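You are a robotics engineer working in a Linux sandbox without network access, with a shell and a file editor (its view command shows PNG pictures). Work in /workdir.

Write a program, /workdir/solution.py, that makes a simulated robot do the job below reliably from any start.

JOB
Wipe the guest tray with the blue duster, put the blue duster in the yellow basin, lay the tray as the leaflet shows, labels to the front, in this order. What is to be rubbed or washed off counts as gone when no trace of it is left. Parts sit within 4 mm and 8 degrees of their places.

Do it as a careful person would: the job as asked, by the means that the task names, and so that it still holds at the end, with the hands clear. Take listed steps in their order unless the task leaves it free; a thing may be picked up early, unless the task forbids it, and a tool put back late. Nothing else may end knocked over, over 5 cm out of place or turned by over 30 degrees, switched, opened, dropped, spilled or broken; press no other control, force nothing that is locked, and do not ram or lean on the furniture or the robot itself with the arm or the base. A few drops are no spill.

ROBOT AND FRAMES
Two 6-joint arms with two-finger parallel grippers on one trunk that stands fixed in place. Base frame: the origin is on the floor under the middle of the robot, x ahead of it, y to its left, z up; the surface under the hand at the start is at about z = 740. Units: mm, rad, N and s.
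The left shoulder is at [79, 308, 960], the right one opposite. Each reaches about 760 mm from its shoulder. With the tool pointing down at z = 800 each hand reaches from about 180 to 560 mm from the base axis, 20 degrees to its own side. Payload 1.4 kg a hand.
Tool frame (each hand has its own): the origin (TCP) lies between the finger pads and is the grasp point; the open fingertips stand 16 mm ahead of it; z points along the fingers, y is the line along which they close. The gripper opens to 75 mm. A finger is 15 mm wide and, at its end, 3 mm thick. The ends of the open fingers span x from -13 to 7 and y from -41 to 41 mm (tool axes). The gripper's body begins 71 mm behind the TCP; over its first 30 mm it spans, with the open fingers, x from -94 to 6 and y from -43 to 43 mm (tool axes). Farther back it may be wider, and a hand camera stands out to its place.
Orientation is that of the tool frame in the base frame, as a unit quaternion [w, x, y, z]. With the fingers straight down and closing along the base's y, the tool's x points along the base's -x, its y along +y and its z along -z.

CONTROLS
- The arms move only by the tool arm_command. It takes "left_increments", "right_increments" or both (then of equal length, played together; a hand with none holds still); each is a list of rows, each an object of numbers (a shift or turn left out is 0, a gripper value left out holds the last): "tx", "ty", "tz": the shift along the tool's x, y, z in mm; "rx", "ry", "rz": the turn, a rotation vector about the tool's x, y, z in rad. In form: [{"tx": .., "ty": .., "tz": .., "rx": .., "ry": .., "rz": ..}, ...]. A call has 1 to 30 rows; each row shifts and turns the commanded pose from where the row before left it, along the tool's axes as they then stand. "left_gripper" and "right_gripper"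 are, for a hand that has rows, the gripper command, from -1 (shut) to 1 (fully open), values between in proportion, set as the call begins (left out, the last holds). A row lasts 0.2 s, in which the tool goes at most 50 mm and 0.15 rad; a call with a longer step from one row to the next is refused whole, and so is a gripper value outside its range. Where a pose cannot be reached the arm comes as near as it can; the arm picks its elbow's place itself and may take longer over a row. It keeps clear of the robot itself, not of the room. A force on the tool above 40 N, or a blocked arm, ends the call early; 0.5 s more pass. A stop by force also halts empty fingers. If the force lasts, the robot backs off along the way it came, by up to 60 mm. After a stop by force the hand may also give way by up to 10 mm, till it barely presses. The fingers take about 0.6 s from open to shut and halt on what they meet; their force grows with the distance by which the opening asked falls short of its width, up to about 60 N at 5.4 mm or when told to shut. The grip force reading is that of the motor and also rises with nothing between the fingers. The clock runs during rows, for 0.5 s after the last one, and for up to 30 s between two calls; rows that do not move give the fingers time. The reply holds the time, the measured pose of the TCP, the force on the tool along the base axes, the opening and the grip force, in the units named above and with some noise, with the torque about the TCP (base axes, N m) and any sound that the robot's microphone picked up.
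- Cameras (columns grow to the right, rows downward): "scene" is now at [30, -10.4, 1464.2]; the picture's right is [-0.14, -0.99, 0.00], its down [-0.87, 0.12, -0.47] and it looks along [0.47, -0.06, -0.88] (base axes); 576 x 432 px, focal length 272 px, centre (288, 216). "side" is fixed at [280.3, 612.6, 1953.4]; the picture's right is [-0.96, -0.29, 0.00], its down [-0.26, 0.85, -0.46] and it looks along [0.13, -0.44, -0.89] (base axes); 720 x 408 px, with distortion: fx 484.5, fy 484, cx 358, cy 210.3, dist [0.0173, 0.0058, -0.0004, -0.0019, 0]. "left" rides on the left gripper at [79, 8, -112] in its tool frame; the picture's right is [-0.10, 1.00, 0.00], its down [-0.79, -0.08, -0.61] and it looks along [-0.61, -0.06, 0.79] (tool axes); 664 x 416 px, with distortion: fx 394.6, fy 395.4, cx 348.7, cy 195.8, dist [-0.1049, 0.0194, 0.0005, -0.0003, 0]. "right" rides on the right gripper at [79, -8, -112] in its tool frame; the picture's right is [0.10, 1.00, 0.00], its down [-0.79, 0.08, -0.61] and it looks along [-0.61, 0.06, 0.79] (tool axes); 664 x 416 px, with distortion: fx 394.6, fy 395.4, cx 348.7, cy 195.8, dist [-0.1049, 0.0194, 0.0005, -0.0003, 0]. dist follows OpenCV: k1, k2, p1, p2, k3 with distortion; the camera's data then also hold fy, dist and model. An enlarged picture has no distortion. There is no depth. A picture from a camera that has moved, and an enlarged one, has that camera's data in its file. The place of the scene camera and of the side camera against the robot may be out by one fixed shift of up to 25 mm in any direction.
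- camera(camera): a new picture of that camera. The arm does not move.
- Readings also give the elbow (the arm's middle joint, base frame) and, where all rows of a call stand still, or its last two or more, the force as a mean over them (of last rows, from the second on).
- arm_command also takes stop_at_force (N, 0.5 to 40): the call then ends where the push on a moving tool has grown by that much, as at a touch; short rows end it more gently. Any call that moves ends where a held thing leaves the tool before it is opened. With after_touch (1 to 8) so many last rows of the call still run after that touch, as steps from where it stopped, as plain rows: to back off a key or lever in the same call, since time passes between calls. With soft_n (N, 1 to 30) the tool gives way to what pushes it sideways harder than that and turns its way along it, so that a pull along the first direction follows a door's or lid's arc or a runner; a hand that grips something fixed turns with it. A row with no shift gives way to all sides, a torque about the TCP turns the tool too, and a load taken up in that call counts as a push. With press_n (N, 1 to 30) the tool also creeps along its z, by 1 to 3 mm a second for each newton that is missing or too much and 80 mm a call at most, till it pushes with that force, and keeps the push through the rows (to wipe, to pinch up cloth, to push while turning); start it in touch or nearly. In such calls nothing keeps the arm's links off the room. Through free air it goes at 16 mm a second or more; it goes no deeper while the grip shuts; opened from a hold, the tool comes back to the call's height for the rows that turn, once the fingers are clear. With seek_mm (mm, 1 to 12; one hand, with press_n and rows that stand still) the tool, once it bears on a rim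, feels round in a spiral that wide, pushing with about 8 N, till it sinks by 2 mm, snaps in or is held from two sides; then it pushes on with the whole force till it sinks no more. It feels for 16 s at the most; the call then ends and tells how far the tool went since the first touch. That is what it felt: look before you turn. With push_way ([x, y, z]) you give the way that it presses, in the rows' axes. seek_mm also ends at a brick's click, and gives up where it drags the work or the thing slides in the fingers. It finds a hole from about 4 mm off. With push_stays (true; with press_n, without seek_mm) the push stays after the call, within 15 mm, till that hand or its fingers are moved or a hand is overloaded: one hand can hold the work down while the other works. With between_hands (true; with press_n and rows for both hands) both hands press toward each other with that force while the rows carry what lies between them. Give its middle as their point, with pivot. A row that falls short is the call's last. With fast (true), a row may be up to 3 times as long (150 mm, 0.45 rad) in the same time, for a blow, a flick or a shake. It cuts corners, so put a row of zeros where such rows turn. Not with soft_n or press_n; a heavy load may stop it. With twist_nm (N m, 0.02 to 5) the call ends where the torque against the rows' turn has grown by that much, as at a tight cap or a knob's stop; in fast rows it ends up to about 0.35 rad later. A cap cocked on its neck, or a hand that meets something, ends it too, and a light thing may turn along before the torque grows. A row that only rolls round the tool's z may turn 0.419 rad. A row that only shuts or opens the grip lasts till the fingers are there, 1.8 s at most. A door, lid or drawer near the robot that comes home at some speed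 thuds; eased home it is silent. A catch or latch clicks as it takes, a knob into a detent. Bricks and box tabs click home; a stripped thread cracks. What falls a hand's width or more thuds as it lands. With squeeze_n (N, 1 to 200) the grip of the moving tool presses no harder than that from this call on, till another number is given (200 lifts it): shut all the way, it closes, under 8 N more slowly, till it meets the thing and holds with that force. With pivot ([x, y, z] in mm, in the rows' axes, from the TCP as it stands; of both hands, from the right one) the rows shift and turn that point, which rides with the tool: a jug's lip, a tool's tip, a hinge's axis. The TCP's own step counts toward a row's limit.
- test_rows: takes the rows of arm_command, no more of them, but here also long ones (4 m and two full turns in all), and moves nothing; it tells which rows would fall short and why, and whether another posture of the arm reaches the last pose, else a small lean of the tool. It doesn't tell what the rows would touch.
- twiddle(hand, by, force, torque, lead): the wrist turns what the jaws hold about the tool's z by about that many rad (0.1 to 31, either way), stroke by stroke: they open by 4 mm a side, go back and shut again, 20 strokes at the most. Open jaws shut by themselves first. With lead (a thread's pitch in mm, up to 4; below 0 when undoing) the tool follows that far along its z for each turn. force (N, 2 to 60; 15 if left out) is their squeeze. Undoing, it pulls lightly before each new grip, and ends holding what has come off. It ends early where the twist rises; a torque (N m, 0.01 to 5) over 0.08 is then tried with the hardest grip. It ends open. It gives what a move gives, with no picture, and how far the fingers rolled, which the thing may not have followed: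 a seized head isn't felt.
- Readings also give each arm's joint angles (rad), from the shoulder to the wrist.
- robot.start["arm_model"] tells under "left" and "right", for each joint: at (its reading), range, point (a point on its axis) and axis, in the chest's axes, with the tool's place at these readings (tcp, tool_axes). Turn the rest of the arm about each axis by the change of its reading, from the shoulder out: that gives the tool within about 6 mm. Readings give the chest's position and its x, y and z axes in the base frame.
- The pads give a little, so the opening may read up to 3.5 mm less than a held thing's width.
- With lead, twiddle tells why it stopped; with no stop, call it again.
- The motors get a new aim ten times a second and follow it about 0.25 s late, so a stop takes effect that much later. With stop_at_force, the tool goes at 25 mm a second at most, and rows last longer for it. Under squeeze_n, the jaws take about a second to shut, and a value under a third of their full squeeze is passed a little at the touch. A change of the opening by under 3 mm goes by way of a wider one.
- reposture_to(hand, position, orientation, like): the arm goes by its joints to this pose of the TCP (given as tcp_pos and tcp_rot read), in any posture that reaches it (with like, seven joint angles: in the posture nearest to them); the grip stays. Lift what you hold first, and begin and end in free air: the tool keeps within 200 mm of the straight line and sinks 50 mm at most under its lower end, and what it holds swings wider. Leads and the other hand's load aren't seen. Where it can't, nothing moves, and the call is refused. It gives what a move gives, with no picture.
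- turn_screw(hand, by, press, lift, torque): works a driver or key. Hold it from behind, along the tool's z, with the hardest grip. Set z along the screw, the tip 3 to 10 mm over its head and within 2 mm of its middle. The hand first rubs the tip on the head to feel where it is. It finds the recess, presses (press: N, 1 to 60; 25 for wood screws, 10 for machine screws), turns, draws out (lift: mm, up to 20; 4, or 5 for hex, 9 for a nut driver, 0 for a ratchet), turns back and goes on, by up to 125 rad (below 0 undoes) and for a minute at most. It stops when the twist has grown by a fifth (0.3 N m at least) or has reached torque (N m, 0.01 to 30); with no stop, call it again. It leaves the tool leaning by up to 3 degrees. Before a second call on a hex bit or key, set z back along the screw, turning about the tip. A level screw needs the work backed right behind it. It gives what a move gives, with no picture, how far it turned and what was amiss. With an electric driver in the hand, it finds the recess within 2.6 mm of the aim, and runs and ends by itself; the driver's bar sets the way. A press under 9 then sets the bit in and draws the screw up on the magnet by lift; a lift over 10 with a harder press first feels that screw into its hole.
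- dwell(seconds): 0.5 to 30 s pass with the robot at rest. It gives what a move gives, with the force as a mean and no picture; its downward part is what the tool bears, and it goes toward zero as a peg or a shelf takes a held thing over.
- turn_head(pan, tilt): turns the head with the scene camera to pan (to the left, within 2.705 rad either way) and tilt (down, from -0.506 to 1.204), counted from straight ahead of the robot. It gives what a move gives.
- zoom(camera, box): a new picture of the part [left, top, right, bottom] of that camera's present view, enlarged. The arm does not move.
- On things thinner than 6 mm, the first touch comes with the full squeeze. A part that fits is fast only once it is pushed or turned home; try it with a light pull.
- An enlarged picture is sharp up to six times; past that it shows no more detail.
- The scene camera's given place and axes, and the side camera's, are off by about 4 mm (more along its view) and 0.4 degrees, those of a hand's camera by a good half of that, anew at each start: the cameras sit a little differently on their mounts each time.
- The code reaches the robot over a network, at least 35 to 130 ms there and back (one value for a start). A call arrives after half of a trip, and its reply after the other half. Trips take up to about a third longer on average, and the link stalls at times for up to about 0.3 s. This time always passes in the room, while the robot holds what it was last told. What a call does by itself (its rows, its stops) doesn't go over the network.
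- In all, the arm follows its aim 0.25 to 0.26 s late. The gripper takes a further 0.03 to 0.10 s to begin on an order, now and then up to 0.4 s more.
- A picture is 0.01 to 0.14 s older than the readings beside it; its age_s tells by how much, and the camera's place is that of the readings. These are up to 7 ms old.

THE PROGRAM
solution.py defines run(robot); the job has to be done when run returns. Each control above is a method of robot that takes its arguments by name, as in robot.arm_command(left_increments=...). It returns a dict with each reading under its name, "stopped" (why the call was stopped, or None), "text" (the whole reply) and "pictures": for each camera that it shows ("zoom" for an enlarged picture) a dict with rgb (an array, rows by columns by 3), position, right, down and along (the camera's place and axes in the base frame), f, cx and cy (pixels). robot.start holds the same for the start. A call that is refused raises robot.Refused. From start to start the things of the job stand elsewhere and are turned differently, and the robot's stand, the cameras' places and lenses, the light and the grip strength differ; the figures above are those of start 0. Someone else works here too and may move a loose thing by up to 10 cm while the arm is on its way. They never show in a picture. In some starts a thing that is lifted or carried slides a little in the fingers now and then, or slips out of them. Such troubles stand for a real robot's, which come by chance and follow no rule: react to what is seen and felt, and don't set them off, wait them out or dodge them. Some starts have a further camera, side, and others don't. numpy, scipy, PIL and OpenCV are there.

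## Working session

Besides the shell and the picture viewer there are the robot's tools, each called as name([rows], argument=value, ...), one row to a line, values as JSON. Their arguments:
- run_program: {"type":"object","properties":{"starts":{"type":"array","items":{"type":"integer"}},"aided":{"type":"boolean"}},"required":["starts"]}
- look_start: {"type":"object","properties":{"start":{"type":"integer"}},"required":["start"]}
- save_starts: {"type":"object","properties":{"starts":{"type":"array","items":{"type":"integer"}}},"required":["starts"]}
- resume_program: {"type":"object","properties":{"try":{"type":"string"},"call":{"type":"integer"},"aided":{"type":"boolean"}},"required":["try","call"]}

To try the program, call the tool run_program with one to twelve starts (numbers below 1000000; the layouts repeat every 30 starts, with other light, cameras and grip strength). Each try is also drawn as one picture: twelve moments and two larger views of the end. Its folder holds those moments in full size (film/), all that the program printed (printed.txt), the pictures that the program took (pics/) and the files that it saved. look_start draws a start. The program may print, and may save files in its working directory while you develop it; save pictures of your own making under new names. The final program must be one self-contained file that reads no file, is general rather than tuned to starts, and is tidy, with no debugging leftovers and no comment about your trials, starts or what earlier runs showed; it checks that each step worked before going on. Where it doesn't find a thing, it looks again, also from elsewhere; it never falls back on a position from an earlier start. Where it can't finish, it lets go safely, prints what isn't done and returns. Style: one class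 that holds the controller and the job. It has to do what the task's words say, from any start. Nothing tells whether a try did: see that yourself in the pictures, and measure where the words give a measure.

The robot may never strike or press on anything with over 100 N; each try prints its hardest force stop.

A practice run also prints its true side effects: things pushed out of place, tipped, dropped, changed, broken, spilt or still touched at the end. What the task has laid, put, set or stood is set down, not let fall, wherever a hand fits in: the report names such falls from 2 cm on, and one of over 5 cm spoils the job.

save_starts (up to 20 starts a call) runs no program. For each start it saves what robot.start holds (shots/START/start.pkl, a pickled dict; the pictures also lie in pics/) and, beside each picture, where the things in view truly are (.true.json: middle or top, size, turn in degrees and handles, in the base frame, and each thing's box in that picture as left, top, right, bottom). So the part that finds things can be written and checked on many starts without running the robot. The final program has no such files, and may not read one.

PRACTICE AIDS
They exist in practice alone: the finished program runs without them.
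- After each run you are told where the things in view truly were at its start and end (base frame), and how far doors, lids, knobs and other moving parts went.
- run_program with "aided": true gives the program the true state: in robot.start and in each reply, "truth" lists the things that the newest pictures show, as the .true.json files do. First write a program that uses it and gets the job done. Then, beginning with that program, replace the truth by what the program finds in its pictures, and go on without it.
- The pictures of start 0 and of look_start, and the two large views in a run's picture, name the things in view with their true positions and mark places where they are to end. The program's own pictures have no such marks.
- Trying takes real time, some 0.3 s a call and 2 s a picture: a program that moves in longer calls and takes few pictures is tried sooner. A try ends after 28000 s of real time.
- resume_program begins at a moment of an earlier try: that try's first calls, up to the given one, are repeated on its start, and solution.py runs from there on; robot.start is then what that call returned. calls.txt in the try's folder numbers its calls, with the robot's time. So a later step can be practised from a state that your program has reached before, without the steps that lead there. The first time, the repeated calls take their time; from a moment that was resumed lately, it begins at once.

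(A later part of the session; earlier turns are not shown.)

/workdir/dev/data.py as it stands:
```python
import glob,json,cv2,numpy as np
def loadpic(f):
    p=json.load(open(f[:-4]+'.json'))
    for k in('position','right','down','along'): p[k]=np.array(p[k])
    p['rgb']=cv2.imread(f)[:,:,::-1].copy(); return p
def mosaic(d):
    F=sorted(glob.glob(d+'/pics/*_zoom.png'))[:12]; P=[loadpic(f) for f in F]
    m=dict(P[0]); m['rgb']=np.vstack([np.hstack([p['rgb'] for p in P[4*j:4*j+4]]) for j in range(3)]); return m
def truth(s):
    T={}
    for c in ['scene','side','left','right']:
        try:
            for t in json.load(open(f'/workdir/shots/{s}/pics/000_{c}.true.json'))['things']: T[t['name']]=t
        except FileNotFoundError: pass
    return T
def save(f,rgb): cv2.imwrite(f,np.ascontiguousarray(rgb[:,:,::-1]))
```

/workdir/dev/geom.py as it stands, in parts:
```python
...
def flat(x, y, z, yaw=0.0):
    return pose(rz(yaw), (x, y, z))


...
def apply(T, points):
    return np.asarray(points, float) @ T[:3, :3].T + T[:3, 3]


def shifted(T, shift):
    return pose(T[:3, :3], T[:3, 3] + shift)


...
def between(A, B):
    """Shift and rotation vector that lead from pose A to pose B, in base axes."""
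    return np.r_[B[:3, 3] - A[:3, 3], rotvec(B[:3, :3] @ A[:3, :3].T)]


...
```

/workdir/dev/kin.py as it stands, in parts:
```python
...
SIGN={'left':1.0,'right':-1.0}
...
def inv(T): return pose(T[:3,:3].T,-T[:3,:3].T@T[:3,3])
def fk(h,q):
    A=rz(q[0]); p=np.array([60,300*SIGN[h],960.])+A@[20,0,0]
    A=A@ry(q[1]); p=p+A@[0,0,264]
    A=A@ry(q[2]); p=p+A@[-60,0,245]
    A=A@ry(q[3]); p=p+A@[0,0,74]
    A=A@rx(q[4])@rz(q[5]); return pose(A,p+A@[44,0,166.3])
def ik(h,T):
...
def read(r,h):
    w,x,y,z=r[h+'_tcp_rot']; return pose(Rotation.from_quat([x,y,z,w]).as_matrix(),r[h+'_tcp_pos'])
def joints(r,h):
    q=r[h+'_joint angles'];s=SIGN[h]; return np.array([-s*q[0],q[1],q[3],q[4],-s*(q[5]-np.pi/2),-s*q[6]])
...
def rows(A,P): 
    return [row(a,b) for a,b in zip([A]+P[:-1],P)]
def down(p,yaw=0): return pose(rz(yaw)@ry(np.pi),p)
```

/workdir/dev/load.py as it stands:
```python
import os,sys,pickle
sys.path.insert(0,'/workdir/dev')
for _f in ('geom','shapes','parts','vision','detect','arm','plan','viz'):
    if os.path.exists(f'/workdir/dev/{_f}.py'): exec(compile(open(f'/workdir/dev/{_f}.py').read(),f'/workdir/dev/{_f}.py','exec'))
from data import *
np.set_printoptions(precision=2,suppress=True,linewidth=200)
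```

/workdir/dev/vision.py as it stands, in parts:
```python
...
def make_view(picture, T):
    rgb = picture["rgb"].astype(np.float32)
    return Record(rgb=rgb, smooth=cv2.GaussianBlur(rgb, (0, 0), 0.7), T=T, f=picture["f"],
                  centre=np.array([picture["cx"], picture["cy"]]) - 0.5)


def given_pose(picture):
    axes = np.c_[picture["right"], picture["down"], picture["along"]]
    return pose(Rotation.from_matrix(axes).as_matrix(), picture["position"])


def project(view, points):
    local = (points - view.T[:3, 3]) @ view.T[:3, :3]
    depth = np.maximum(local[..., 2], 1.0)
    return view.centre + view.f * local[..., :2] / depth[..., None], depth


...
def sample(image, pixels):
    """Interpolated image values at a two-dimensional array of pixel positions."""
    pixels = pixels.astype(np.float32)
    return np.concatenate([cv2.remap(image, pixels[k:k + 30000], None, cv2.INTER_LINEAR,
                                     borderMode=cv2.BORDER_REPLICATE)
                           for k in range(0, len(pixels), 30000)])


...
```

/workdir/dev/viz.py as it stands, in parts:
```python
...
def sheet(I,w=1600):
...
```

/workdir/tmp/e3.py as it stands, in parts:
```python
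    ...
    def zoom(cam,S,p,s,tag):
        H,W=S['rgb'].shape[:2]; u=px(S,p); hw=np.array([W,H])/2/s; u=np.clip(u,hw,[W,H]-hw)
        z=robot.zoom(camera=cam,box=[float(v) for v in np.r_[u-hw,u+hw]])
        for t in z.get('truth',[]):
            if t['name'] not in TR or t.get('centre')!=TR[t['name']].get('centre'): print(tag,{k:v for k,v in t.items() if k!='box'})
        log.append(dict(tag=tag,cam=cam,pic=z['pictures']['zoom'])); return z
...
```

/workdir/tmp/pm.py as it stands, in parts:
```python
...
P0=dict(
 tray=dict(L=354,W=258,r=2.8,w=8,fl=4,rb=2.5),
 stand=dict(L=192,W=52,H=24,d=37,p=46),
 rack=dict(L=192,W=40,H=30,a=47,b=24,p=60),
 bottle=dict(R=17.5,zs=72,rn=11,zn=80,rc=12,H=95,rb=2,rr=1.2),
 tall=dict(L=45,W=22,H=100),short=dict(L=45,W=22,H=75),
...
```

View /workdir/tmp/a.png

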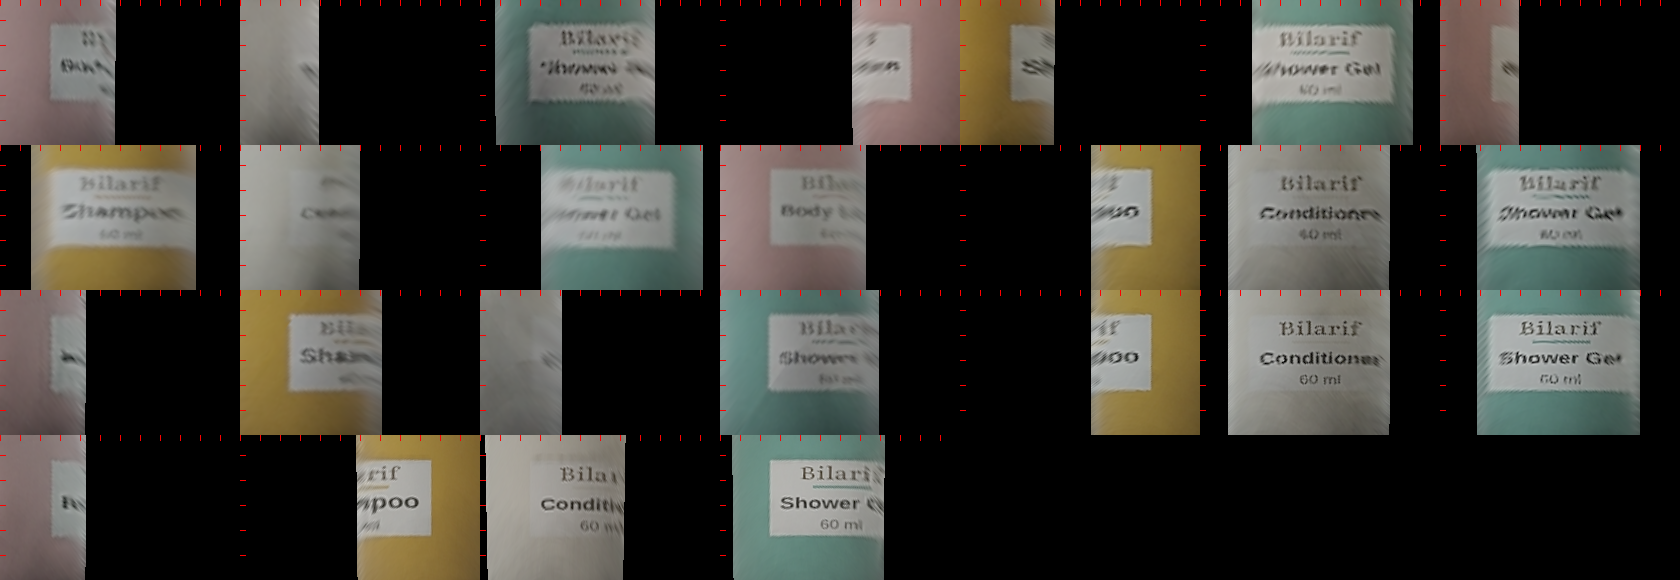

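```bash
cd /workdir
cat > tmp/v.py <<'E'
exec(open('/workdir/tmp/pm.py').read())
CT=pickle.load(open('/workdir/tmp/cams.pkl','rb')); WS=pickle.load(open('/workdir/tmp/worlds.pkl','rb'))
S={}
for s in range(6):
    m=mosaic(f'../runs/007_start{s}'); v=make_view(m,CT[s])
    g=np.stack(np.meshgrid(np.arange(300,700,10.),np.arange(-400,550,10.),[740.]),-1).reshape(1,-1,3)
    ref=np.median(sample(v.smooth,project(v,g)[0])[0],0); print(s,ref)
    def feat(X):
        c=np.log((sample(v.smooth,project(v,X)[0][None])[0]+4)/(ref+4)); return np.c_[c[:,0]-c[:,1],c[:,2]-c[:,1],c[:,1]]
    rng=np.random.default_rng(0); U=rng.uniform(-1,1,(400,3))
    S.setdefault('table',[]).append(feat(g[0]))
    for n,k,T in WS[s]:
        p=P0[k]; L=p.get('L',p.get('D',35)); W=p.get('W',L); H=p.get('H',20)
        if k=='bottle': H=72; S.setdefault('cap',[]).append(feat(apply(T,U*[7,7,3]+[0,0,90])))
        if 'D' in p or k=='bottle': L=W=0.7*L
        S.setdefault(n,[]).append(feat(apply(T,U*[L*.45,W*.45,H*.45]+[0,0,H/2])))
    S.setdefault('duster',[]).append(feat(np.array(truth(s)['blue duster']['centre'])+U*[30,30,0]))
for n,F in S.items():
    M=np.array([np.median(f,0) for f in F]); A=np.vstack(F)
    print('%-24s'%n,'med',np.median(A,0),'sd of med',M.std(0),'p15',np.percentile(A,15,0),'p85',np.percentile(A,85,0))
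E
./py ../tmp/v.py; ls runs/007_start1/pics | tail -8; python3 -c "
import json;print([ {k:v for k,v in t.items() if k!='box'} for t in json.load(open('/workdir/shots/2/pics/000_scene.true.json'))['things']][:3])"
```

```text
0 [81.89 86.27 87.14]
1 [86.04 86.02 84.58]
2 [81.31 81.5  77.61]
3 [90.11 94.19 94.71]
4 [76.09 80.85 80.34]
5 [85.44 89.01 89.99]
table                    med [-0.01  0.01  0.  ] sd of med [0. 0. 0.] p15 [-0.02 -0.05 -0.26] p85 [0.03 0.03 0.57]
guest tray               med [-0.01  0.02  0.61] sd of med [0.01 0.01 0.03] p15 [-0.02  0.02  0.56] p85 [-0.01  0.04  0.65]
teak bottle stand        med [ 0.33 -0.37 -0.46] sd of med [0.01 0.04 0.07] p15 [ 0.28 -0.52 -1.18] p85 [ 0.49 -0.24 -0.03]
cap                      med [ 0.03 -0.02 -0.36] sd of med [0.   0.01 0.08] p15 [ 0.02 -0.03 -0.45] p85 [ 0.04 -0.01 -0.26]
shampoo miniature        med [ 0.29 -0.94  0.02] sd of med [0.04 0.21 0.11] p15 [ 0.1  -1.01 -0.25] p85 [ 0.31 -0.13  0.22]
conditioner miniature    med [ 0.05 -0.06  0.22] sd of med [0.01 0.01 0.09] p15 [ 0.04 -0.09 -0.05] p85 [ 0.06 -0.05  0.44]
shower gel miniature     med [-0.36 -0.07  0.11] sd of med [0.07 0.01 0.15] p15 [-0.4  -0.1  -0.21] p85 [ 0.02 -0.02  0.33]
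body lotion miniature    med [ 0.28 -0.03 -0.06] sd of med [0.02 0.01 0.06] p15 [ 0.23 -0.05 -0.29] p85 [ 0.31 -0.01  0.2 ]
teak carton rack         med [ 0.4  -0.53 -0.82] sd of med [0.01 0.06 0.05] p15 [ 0.36 -0.81 -1.48] p85 [ 0.54 -0.42 -0.23]
dental kit carton        med [-0.57 -0.11 -0.27] sd of med [0.02 0.01 0.17] p15 [-0.6  -0.13 -0.57] p85 [-0.49 -0.09  0.02]
vanity kit carton        med [ 0.04 -0.07  0.2 ] sd of med [0.01 0.01 0.13] p15 [ 0.04 -0.08 -0.03] p85 [ 0.06 -0.05  0.59]
shower cap carton        med [-0.28  0.28 -0.32] sd of med [0.02 0.02 0.14] p15 [-0.31  0.23 -0.64] p85 [-0.24  0.3   0.07]
grey soap dish           med [-0.06 -0.02 -0.22] sd of med [0.   0.01 0.07] p15 [-0.08 -0.03 -0.53] p85 [-0.04 -0.   -0.07]
wrapped guest soap       med [ 0.08 -0.12  0.29] sd of med [0.01 0.01 0.05] p15 [ 0.05 -0.33 -0.11] p85 [ 0.36 -0.08  0.62]
teak coaster             med [ 0.42 -0.64 -0.64] sd of med [0.01 0.04 0.05] p15 [ 0.4  -0.71 -0.78] p85 [ 0.44 -0.56 -0.53]
tooth glass              med [-0.11 -0.03  0.03] sd of med [0.01 0.   0.04] p15 [-0.13 -0.04 -0.06] p85 [-0.09 -0.02  0.1 ]
basin                    med [ 0.13 -0.95  0.05] sd of med [0.   0.02 0.02] p15 [-0.22 -1.07 -0.92] p85 [0.14 1.05 0.21]
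duster                   med [-0.21  1.04 -0.9 ] sd of med [0.01 0.01 0.02] p15 [-0.24  1.02 -0.95] p85 [-0.18  1.07 -0.85]
cover                    med [ 0.05 -0.04  0.49] sd of med [0.   0.   0.02] p15 [ 0.04 -0.06  0.44] p85 [ 0.05 -0.04  0.54]
150_right.json
150_right.png
152_right.json
152_right.png
157_scene.json
157_scene.png
159_scene.json
159_scene.png
[{'name': 'blue duster', 'centre': [304.0, -242.0, 750.0], 'corners': [[358.0, -198.0, 756.0], [254.0, -195.0, 751.0], [250.0, -286.0, 762.0], [348.0, -296.0, 745.0]], 'top_z': 762.0}, {'name': 'guest tray', 'centre': [321.0, 75.0, 750.0], 'size': [354.0, 258.0, 20.0], 'yaw': 91.0, 'tilt': 0, 'foot_top_z': [740.0, 760.0]}, {'name': 'basin', 'top': [303.0, -243.0, 744.0], 'size': [184.0, 164.0], 'yaw': -92.0}]
```

```bash
cd /workdir && cat > tmp/v2.py <<'E'
from load import *
I=[cv2.resize(loadpic(f'../shots/{s}/pics/000_side.png')['rgb'],None,fx=1.25,fy=1.25) for s in range(32) if os.path.exists(f'../shots/{s}/pics/000_side.png')]
print([s for s in range(32) if os.path.exists(f'../shots/{s}/pics/000_side.png')])
save('/workdir/tmp/a.png',sheet([(255*(i/255)**0.7).astype('u1') for i in I[:4]],1810))
E
./py ../tmp/v2.py
```

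```text
[0, 1, 2, 3, 4, 5, 7, 8, 9, 10, 11, 12, 13, 14, 15, 16, 17, 18, 19, 20, 21, 22, 23, 24, 25, 26, 27, 28, 29, 30, 31]
```

View /workdir/tmp/a.png

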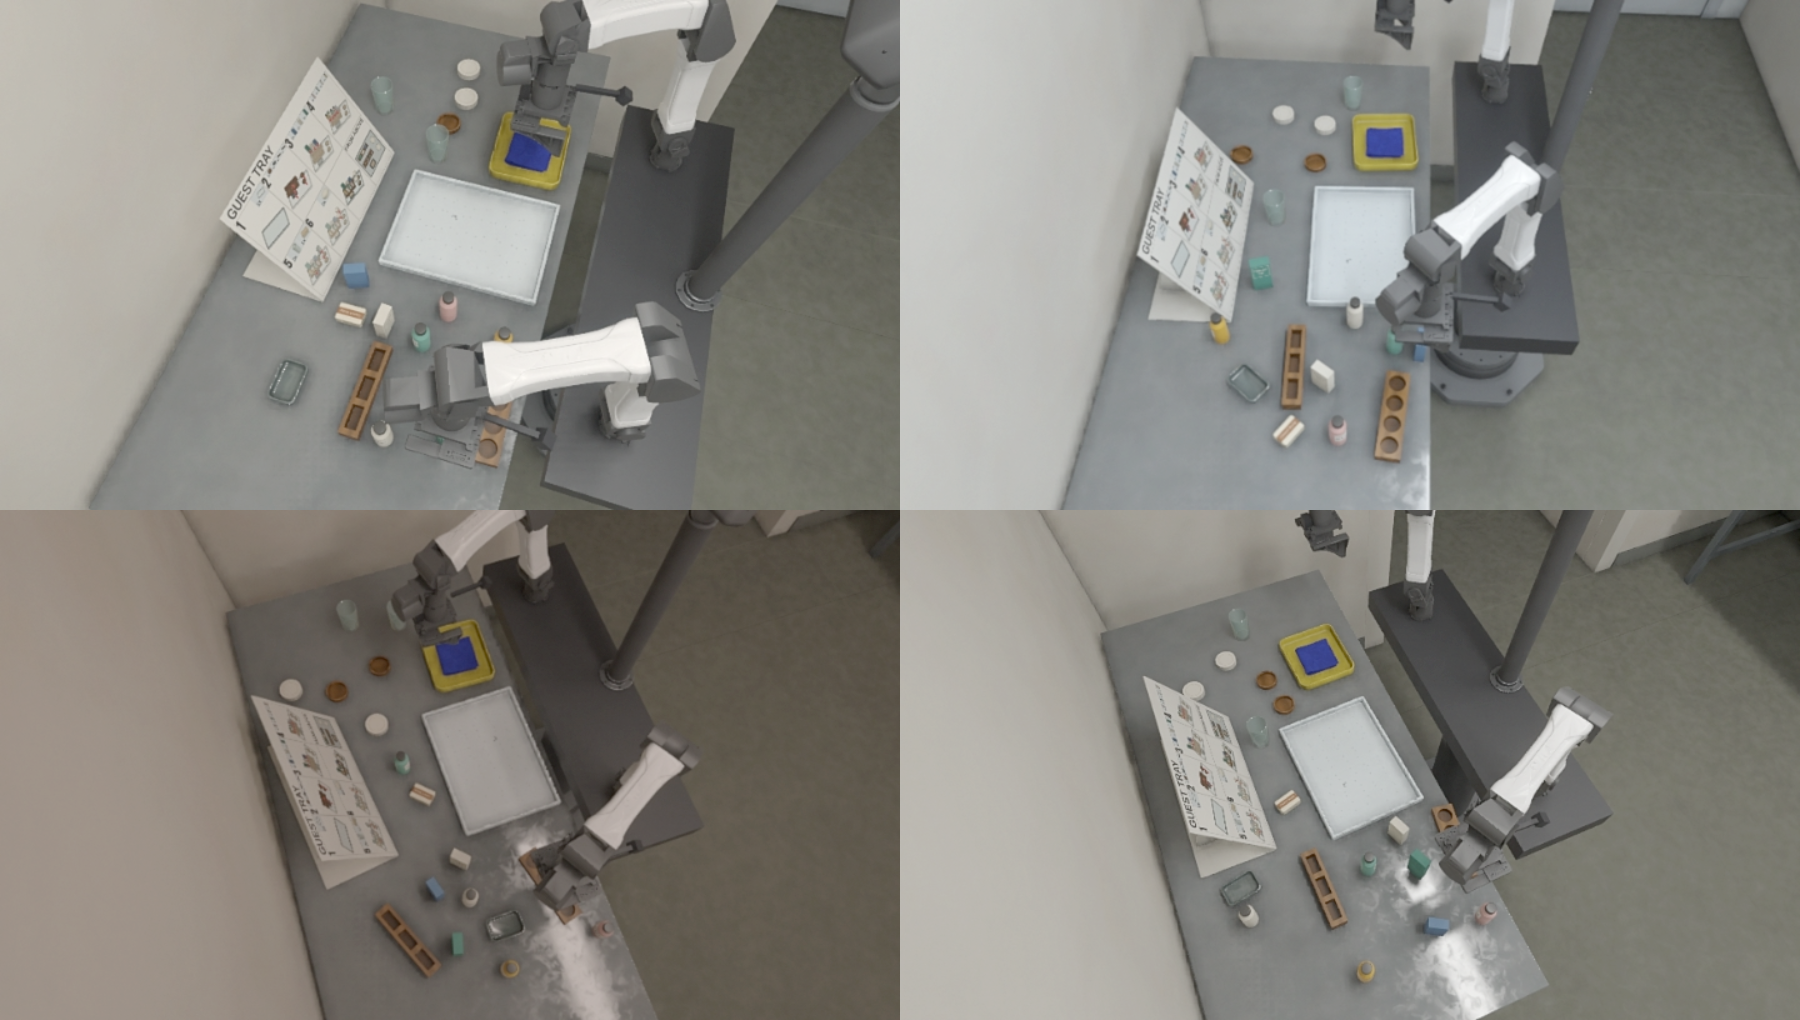

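```bash
cd /workdir && cat > tmp/v.py <<'E'
from load import *
from scipy.optimize import least_squares
CT=pickle.load(open('/workdir/tmp/cams.pkl','rb'))
def sidepx(s,X):
    p=loadpic(f'../shots/{s}/pics/000_side.png'); T=given_pose(p); K=np.array([[p['f'],0,p['cx']],[0,p['fy'],p['cy']],[0,0,1]])
    return cv2.projectPoints(apply(inv(T),X),np.zeros(3),np.zeros(3),K,np.array(p['dist']))[0][:,0]*1.25
for s,guess in((2,(680,60)),(3,(680,0)),(1,(680,100)),(5,(680,0))):
    m=mosaic(f'../runs/007_start{s}'); v=make_view(m,CT[s])
    g=v.smooth[...,1]; ref=np.median(g[project(v,np.array([450.,0,740]))[0].astype(int)[1]])
    tr=truth(s)['guest tray']; white=np.median(sample(g,project(v,np.array(tr['centre'])+np.random.uniform(-80,80,(1,200,3))*[1,1,0])[0]))
    mask=cv2.morphologyEx((g>white*0.88).astype('u1'),cv2.MORPH_CLOSE,np.ones((9,9)))
    n,lab,st,ce=cv2.connectedComponentsWithStats(mask); u=project(v,np.array([guess[0]+60,guess[1],880.]))[0]
    k=min([i for i in range(1,n) if st[i,4]>20000],key=lambda i:np.linalg.norm(ce[i]-u))
    c=cv2.convexHull(np.argwhere(lab==k)[:,::-1].astype('i4')); q=cv2.approxPolyDP(c,12,True)[:,0].astype(float)
    if len(q)!=4: print(s,q); continue
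    q=q[np.argsort(q[:,1])]; q=np.vstack([q[:2][np.argsort(q[:2,0])],q[2:][np.argsort(q[2:,0])]])
    def pts(x): return apply(flat(x[0],x[1],742,x[2]),[[-x[3]/2,x[4],x[5]],[x[3]/2,x[4],x[5]],[-x[3]/2,0,0],[x[3]/2,0,0]])
    r=least_squares(lambda x:(project(v,pts(x))[0]-q).ravel(),[680,0,-1.57,380,100,270]); print(s,r.x,np.abs(r.fun).max(),'tray',tr['centre'],tr['yaw'],'rel',apply(inv(flat(*tr['centre'],r.x[2])),[r.x[0],r.x[1],750]))
    if s==3:
        for b in (100,130,160): print(b,sidepx(3,apply(flat(r.x[0],r.x[1],742,r.x[2]),[[-r.x[3]/2,b,0],[-r.x[3]/2,0,0]])).round())
# plate corners
obs={1:[[1454-900,63],[1542-900,66],[1461-900,338],[1577-900,342]],0:[[626,108],[734,128],[544,482]]}
def f(x):
    X=np.array([[x[0],-x[2],x[3]],[x[1],-x[2],x[3]],[x[0],x[2],x[3]],[x[1],x[2],x[3]]])
    return np.concatenate([(sidepx(s,X)[:len(o)]-o).ravel() for s,o in obs.items()])
r=least_squares(f,[130,-100,400,890]); print(r.x,r.fun)
E
./py ../tmp/v.py
```

```text
2 [[1579.  227.]
 [1591.  284.]
 [1547.  537.]
 [1512.  600.]
 [ 986.  618.]
 [ 956.  182.]
 [1510.  187.]]
3 [[1474.  328.]
 [1422.  636.]
 [1284.  655.]
 [1003.  653.]
 [ 981.  315.]]
1 [707.15 162.67  -1.53 428.26 145.61 250.76] 3.9734476062920976 tray [386.0, 133.0, 750.0] -88.0 rel [-17.05 322.07   0.  ]
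5 [695.56  43.59  -1.58 424.35 146.01 255.44] 1.0434046538393886 tray [424.0, -25.0, 750.0] -1.0 rel [-70.2  271.14   0.  ]
[164.31 -76.63 430.22 876.21] [-1.63  1.36 -2.25  1.98 -0.24 -0.6   0.56  2.11  1.97 -3.44  0.9   0.44  0.83 -1.64]
```

```bash
cd /workdir && cat > tmp/v.py <<'E'
from load import *
R=[]
for s in range(30):
    t=truth(s); a=t['guest tray']; b=t['basin']; R.append((s,a['centre'][0],a['centre'][1],a['yaw'],b['top'][0],b['top'][1],b['yaw']))
R.sort(key=lambda r:-r[5]); print([tuple(int(x) for x in r) for r in R[:8]])
I=[]
for r in R[:6]:
    p=loadpic(f'../shots/{r[0]}/pics/000_scene.png'); v=make_view(p,shifted(given_pose(p),[0,0,-18]))
    X,Y=np.meshgrid(np.arange(1000,-100,-2.),np.arange(100,-1000,-2.),indexing='ij'); im=sample(v.rgb,project(v,np.stack([X,Y,X*0+740],-1))[0])
    im=(255*(im/255)**0.6).astype('u1')
    for k in range(0,550,50): im[k,::4]=(255,0,0); im[::4,k]=(255,0,0)
    im[500,:]=(0,255,0); im[:,50]=(0,255,0); I.append(im)
save('/workdir/tmp/a.png',sheet(I,1700))
E
./py ../tmp/v.py
```

```text
[(22, 337, 184, -96, 289, -124, -87), (28, 360, 150, -90, 309, -195, -86), (21, 406, 154, -90, 355, -203, -102), (17, 388, 107, -94, 355, -207, -77), (1, 386, 133, -88, 346, -211, -85), (16, 370, 76, -90, 306, -230, -80), (24, 425, 109, 95, 303, -230, -90), (29, 310, 100, -90, 236, -231, -90)]
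```

View /workdir/tmp/a.png

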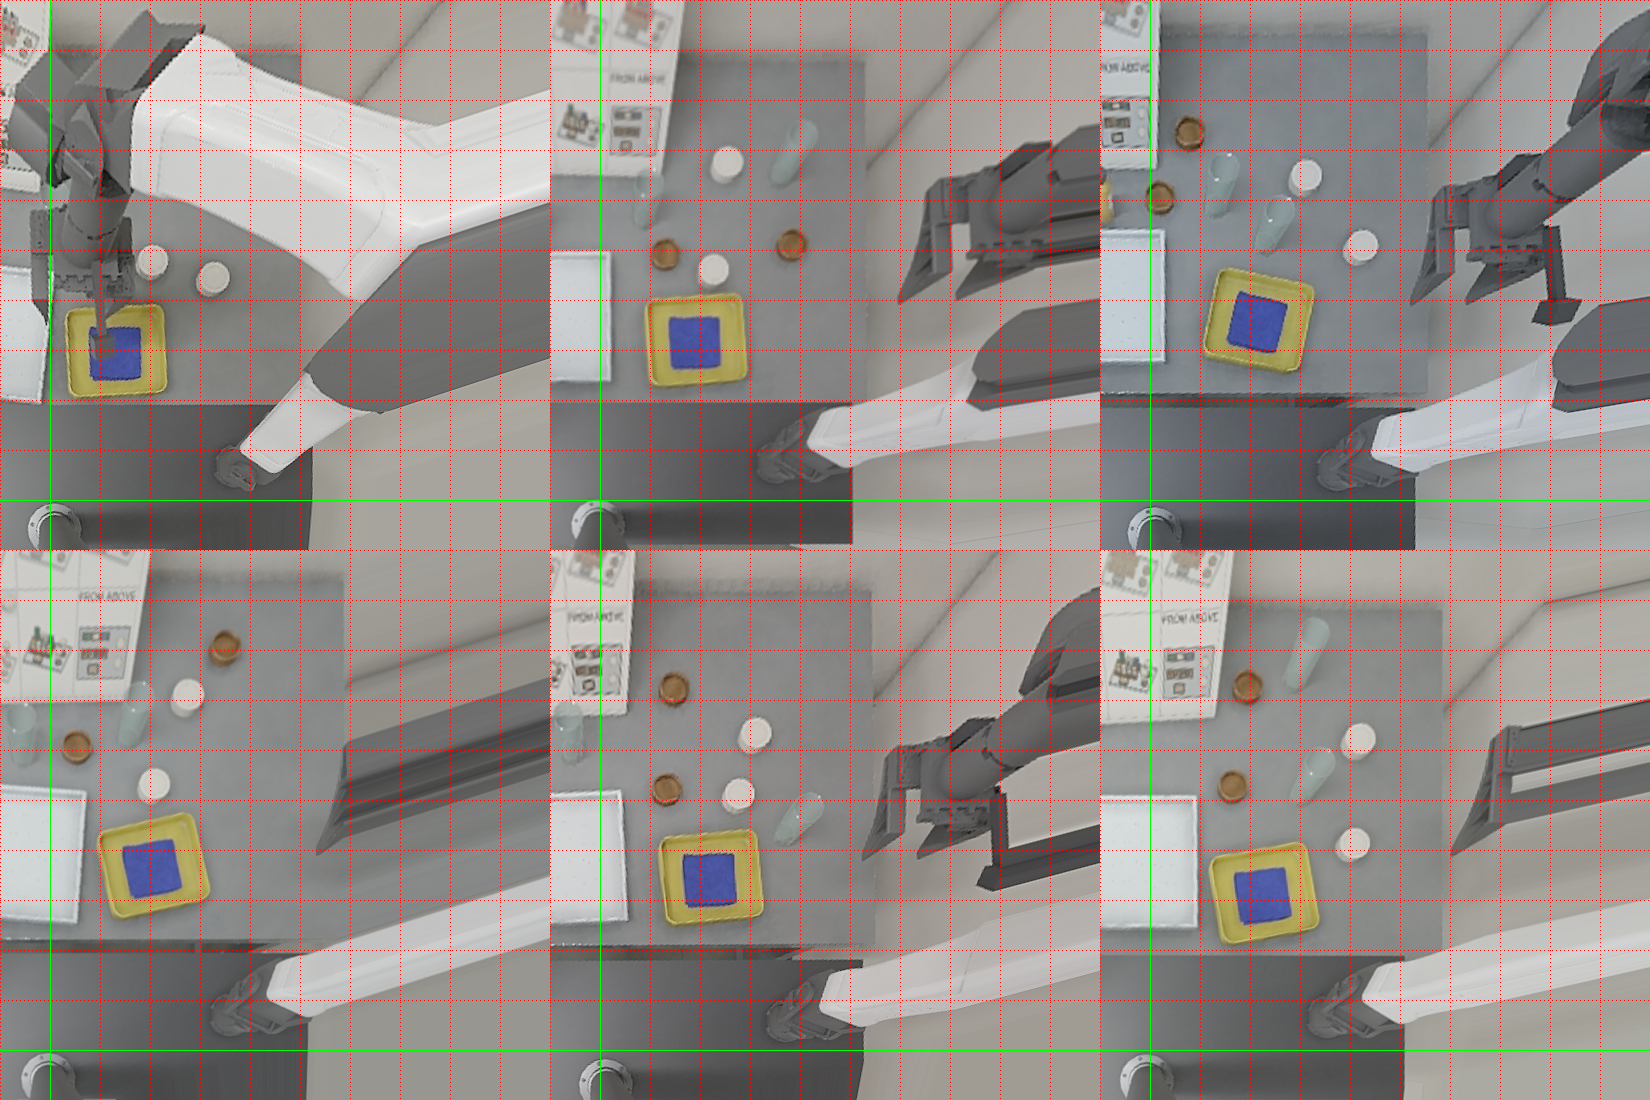

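```bash
cd /workdir
cat > tmp/e5.py <<'E'
import pickle
def run(robot):
    r=robot.start; log=[]; rng=np.random.default_rng(1)
    C={h:read(r,h) for h in SIGN}; Q={h:joints(r,h) for h in SIGN}
    def goq(h,q,tail=0,n=1,**kw):
        while True:
            P=[fk(h,Q[h]+(q-Q[h])*k/n) for k in range(1,n+1)]
            if not any(np.linalg.norm(list(x.values())[:3])>49 or np.linalg.norm(list(x.values())[3:])>0.148 for x in rows(C[h],P)): break
            n+=1
        R=rows(C[h],P+[P[-1]]*tail)
        for i in range(0,len(R),30):
            r=robot.arm_command(**{h+'_increments':R[i:i+30]},**kw)
            if r['stopped']: print('STOP',r['stopped'])
        C[h]=P[-1];Q[h]=q; return r
    pan=r['head pan, tilt'][0]
    for h in SIGN: goq(h,np.array([1.75*SIGN[h],-0.2,1.9,1.4,0,0]))
    robot.turn_head(pan=0.08,tilt=1.05); robot.camera(camera='scene')
    for j in range(3):
        for i in range(4): robot.zoom(camera='scene',box=[144*i,108*j,144*i+144,108*j+108])
    band=np.array([4.5,16,5,7,10,6])/1000
    for h,p in (('left',[420,60,900]),('right',[330,-90,900])):
        T=down(p,0.3); q0=ik(h,T); goq(h,ik(h,down([300,300*SIGN[h],980]))); goq(h,q0)
        x,y,z,w=Rotation.from_matrix(T[:3,:3]).as_quat(); r=robot.reposture_to(hand=h,position=[float(v) for v in p],orientation=[w,x,y,z])
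        for i in range(110):
            q=joints(r,h); lag=Q[h]-q; e=rng.uniform(-1,1,6)*rng.choice([0.005,0.014])*(rng.random(6)<0.6); s=np.sign(e)
            new=np.where(e!=0,s*np.maximum(s*lag,band),lag); mode=i%3
            r=goq(h,q+e+new,n=(1,3,1)[mode],tail=(0,0,2)[mode]); log.append(dict(h=h,mode=mode,q0=q,lag0=lag,e=e,c=Q[h],q=joints(r,h),F=r[h+'_force']))
        goq(h,ik(h,down([300,300*SIGN[h],980]))); goq(h,np.array([1.75*SIGN[h],-0.2,1.9,1.4,0,0]))
    pickle.dump(log,open('fr.pkl','wb'))
E
cat dev/kin.py tmp/e5.py > solution.py
```

```text
(no output)
```

run_program(starts=[6,22])

```text
start 6: the program ran to its end; ended at 261 s after 246 calls; force stops 0; side effects: none; picture: runs/011_start6/film.png
truly, at the start (base frame, mm): blue duster middle [317.0, -443.0, 750.0]; guest tray middle [337.0, -119.0, 750.0], turned -91.0 degrees; basin top [317.0, -443.0, 744.0], turned -84.0 degrees; teak bottle stand middle [241.0, 222.0, 752.0], turned -96.0 degrees; shampoo miniature middle [321.0, 258.0, 787.0], turned -80.0 degrees; conditioner miniature middle [602.0, 210.0, 787.0], turned 170.0 degrees; shower gel miniature middle [439.0, 111.0, 787.0], turned 108.0 degrees; body lotion miniature middle [380.0, 285.0, 787.0], turned 168.0 degrees; teak carton rack middle [521.0, 232.0, 755.0], turned -94.0 degrees; dental kit carton middle [399.0, 197.0, 790.0], turned 147.0 degrees; vanity kit carton middle [610.0, 380.0, 777.0], turned 105.0 degrees; shower cap carton middle [329.0, 373.0, 777.0], turned -73.0 degrees; grey soap dish middle [672.0, 240.0, 749.0], turned 88.0 degrees; wrapped guest soap middle [550.0, 2.0, 751.0], turned 114.0 degrees; teak coaster middle [540.0, -151.0, 748.0], turned -114.0 degrees; tooth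 glass middle [483.0, -430.0, 783.0], turned -174.0 degrees
truly, at the end (base frame, mm): blue duster middle [317.0, -443.0, 750.0]; guest tray middle [337.0, -119.0, 750.0], turned -91.0 degrees; basin top [317.0, -443.0, 744.0], turned -84.0 degrees; teak bottle stand middle [241.0, 222.0, 752.0], turned -96.0 degrees; shampoo miniature middle [321.0, 258.0, 787.0], turned -80.0 degrees; conditioner miniature middle [602.0, 210.0, 787.0], turned 170.0 degrees; shower gel miniature middle [439.0, 111.0, 787.0], turned 108.0 degrees; body lotion miniature middle [380.0, 285.0, 787.0], turned 168.0 degrees; teak carton rack middle [521.0, 232.0, 755.0], turned -94.0 degrees; dental kit carton middle [399.0, 197.0, 790.0], turned 147.0 degrees; vanity kit carton middle [610.0, 380.0, 777.0], turned 105.0 degrees; shower cap carton middle [329.0, 373.0, 777.0], turned -73.0 degrees; grey soap dish middle [672.0, 240.0, 749.0], turned 88.0 degrees; wrapped guest soap middle [550.0, 2.0, 751.0], turned 114.0 degrees; teak coaster middle [540.0, -151.0, 748.0], turned -114.0 degrees; tooth glass middle [483.0, -430.0, 783.0], turned -174.0 degrees

start 22: the program ran to its end; ended at 257 s after 246 calls; force stops 0; side effects: none; picture: runs/011_start22/film.png
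truly, at the start (base frame, mm): blue duster middle [289.0, -123.0, 750.0]; guest tray middle [337.0, 184.0, 750.0], turned -96.0 degrees; basin top [289.0, -124.0, 744.0], turned -87.0 degrees; teak bottle stand middle [280.0, 506.0, 752.0], turned -91.0 degrees; shampoo miniature middle [272.0, 742.0, 787.0], turned 62.0 degrees; conditioner miniature middle [642.0, 580.0, 787.0], turned 155.0 degrees; shower gel miniature middle [549.0, 286.0, 787.0], turned 148.0 degrees; body lotion miniature middle [221.0, 658.0, 787.0], turned 97.0 degrees; teak carton rack middle [525.0, 680.0, 755.0], turned 1.0 degrees; dental kit carton middle [509.0, 422.0, 790.0], turned 80.0 degrees; vanity kit carton middle [349.0, 431.0, 777.0], turned 71.0 degrees; shower cap carton middle [618.0, 517.0, 777.0], turned -89.0 degrees; grey soap dish middle [456.0, 585.0, 749.0], turned 130.0 degrees; wrapped guest soap middle [438.0, 482.0, 751.0], turned -51.0 degrees; teak coaster middle [659.0, -117.0, 748.0], turned 101.0 degrees; tooth glass middle [540.0, -1.0, 783.0], turned -124.0 degrees
truly, at the end (base frame, mm): blue duster middle [289.0, -123.0, 750.0]; guest tray middle [337.0, 184.0, 750.0], turned -96.0 degrees; basin top [289.0, -124.0, 744.0], turned -87.0 degrees; teak bottle stand middle [280.0, 506.0, 752.0], turned -91.0 degrees; shampoo miniature middle [272.0, 742.0, 787.0], turned 62.0 degrees; conditioner miniature middle [642.0, 580.0, 787.0], turned 155.0 degrees; shower gel miniature middle [549.0, 286.0, 787.0], turned 148.0 degrees; body lotion miniature middle [221.0, 658.0, 787.0], turned 97.0 degrees; teak carton rack middle [525.0, 680.0, 755.0], turned 1.0 degrees; dental kit carton middle [509.0, 422.0, 790.0], turned 80.0 degrees; vanity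 kit carton middle [349.0, 431.0, 777.0], turned 71.0 degrees; shower cap carton middle [618.0, 517.0, 777.0], turned -89.0 degrees; grey soap dish middle [456.0, 585.0, 749.0], turned 130.0 degrees; wrapped guest soap middle [438.0, 482.0, 751.0], turned -51.0 degrees; teak coaster middle [659.0, -117.0, 748.0], turned 101.0 degrees; tooth glass middle [540.0, -1.0, 783.0], turned -124.0 degrees
```

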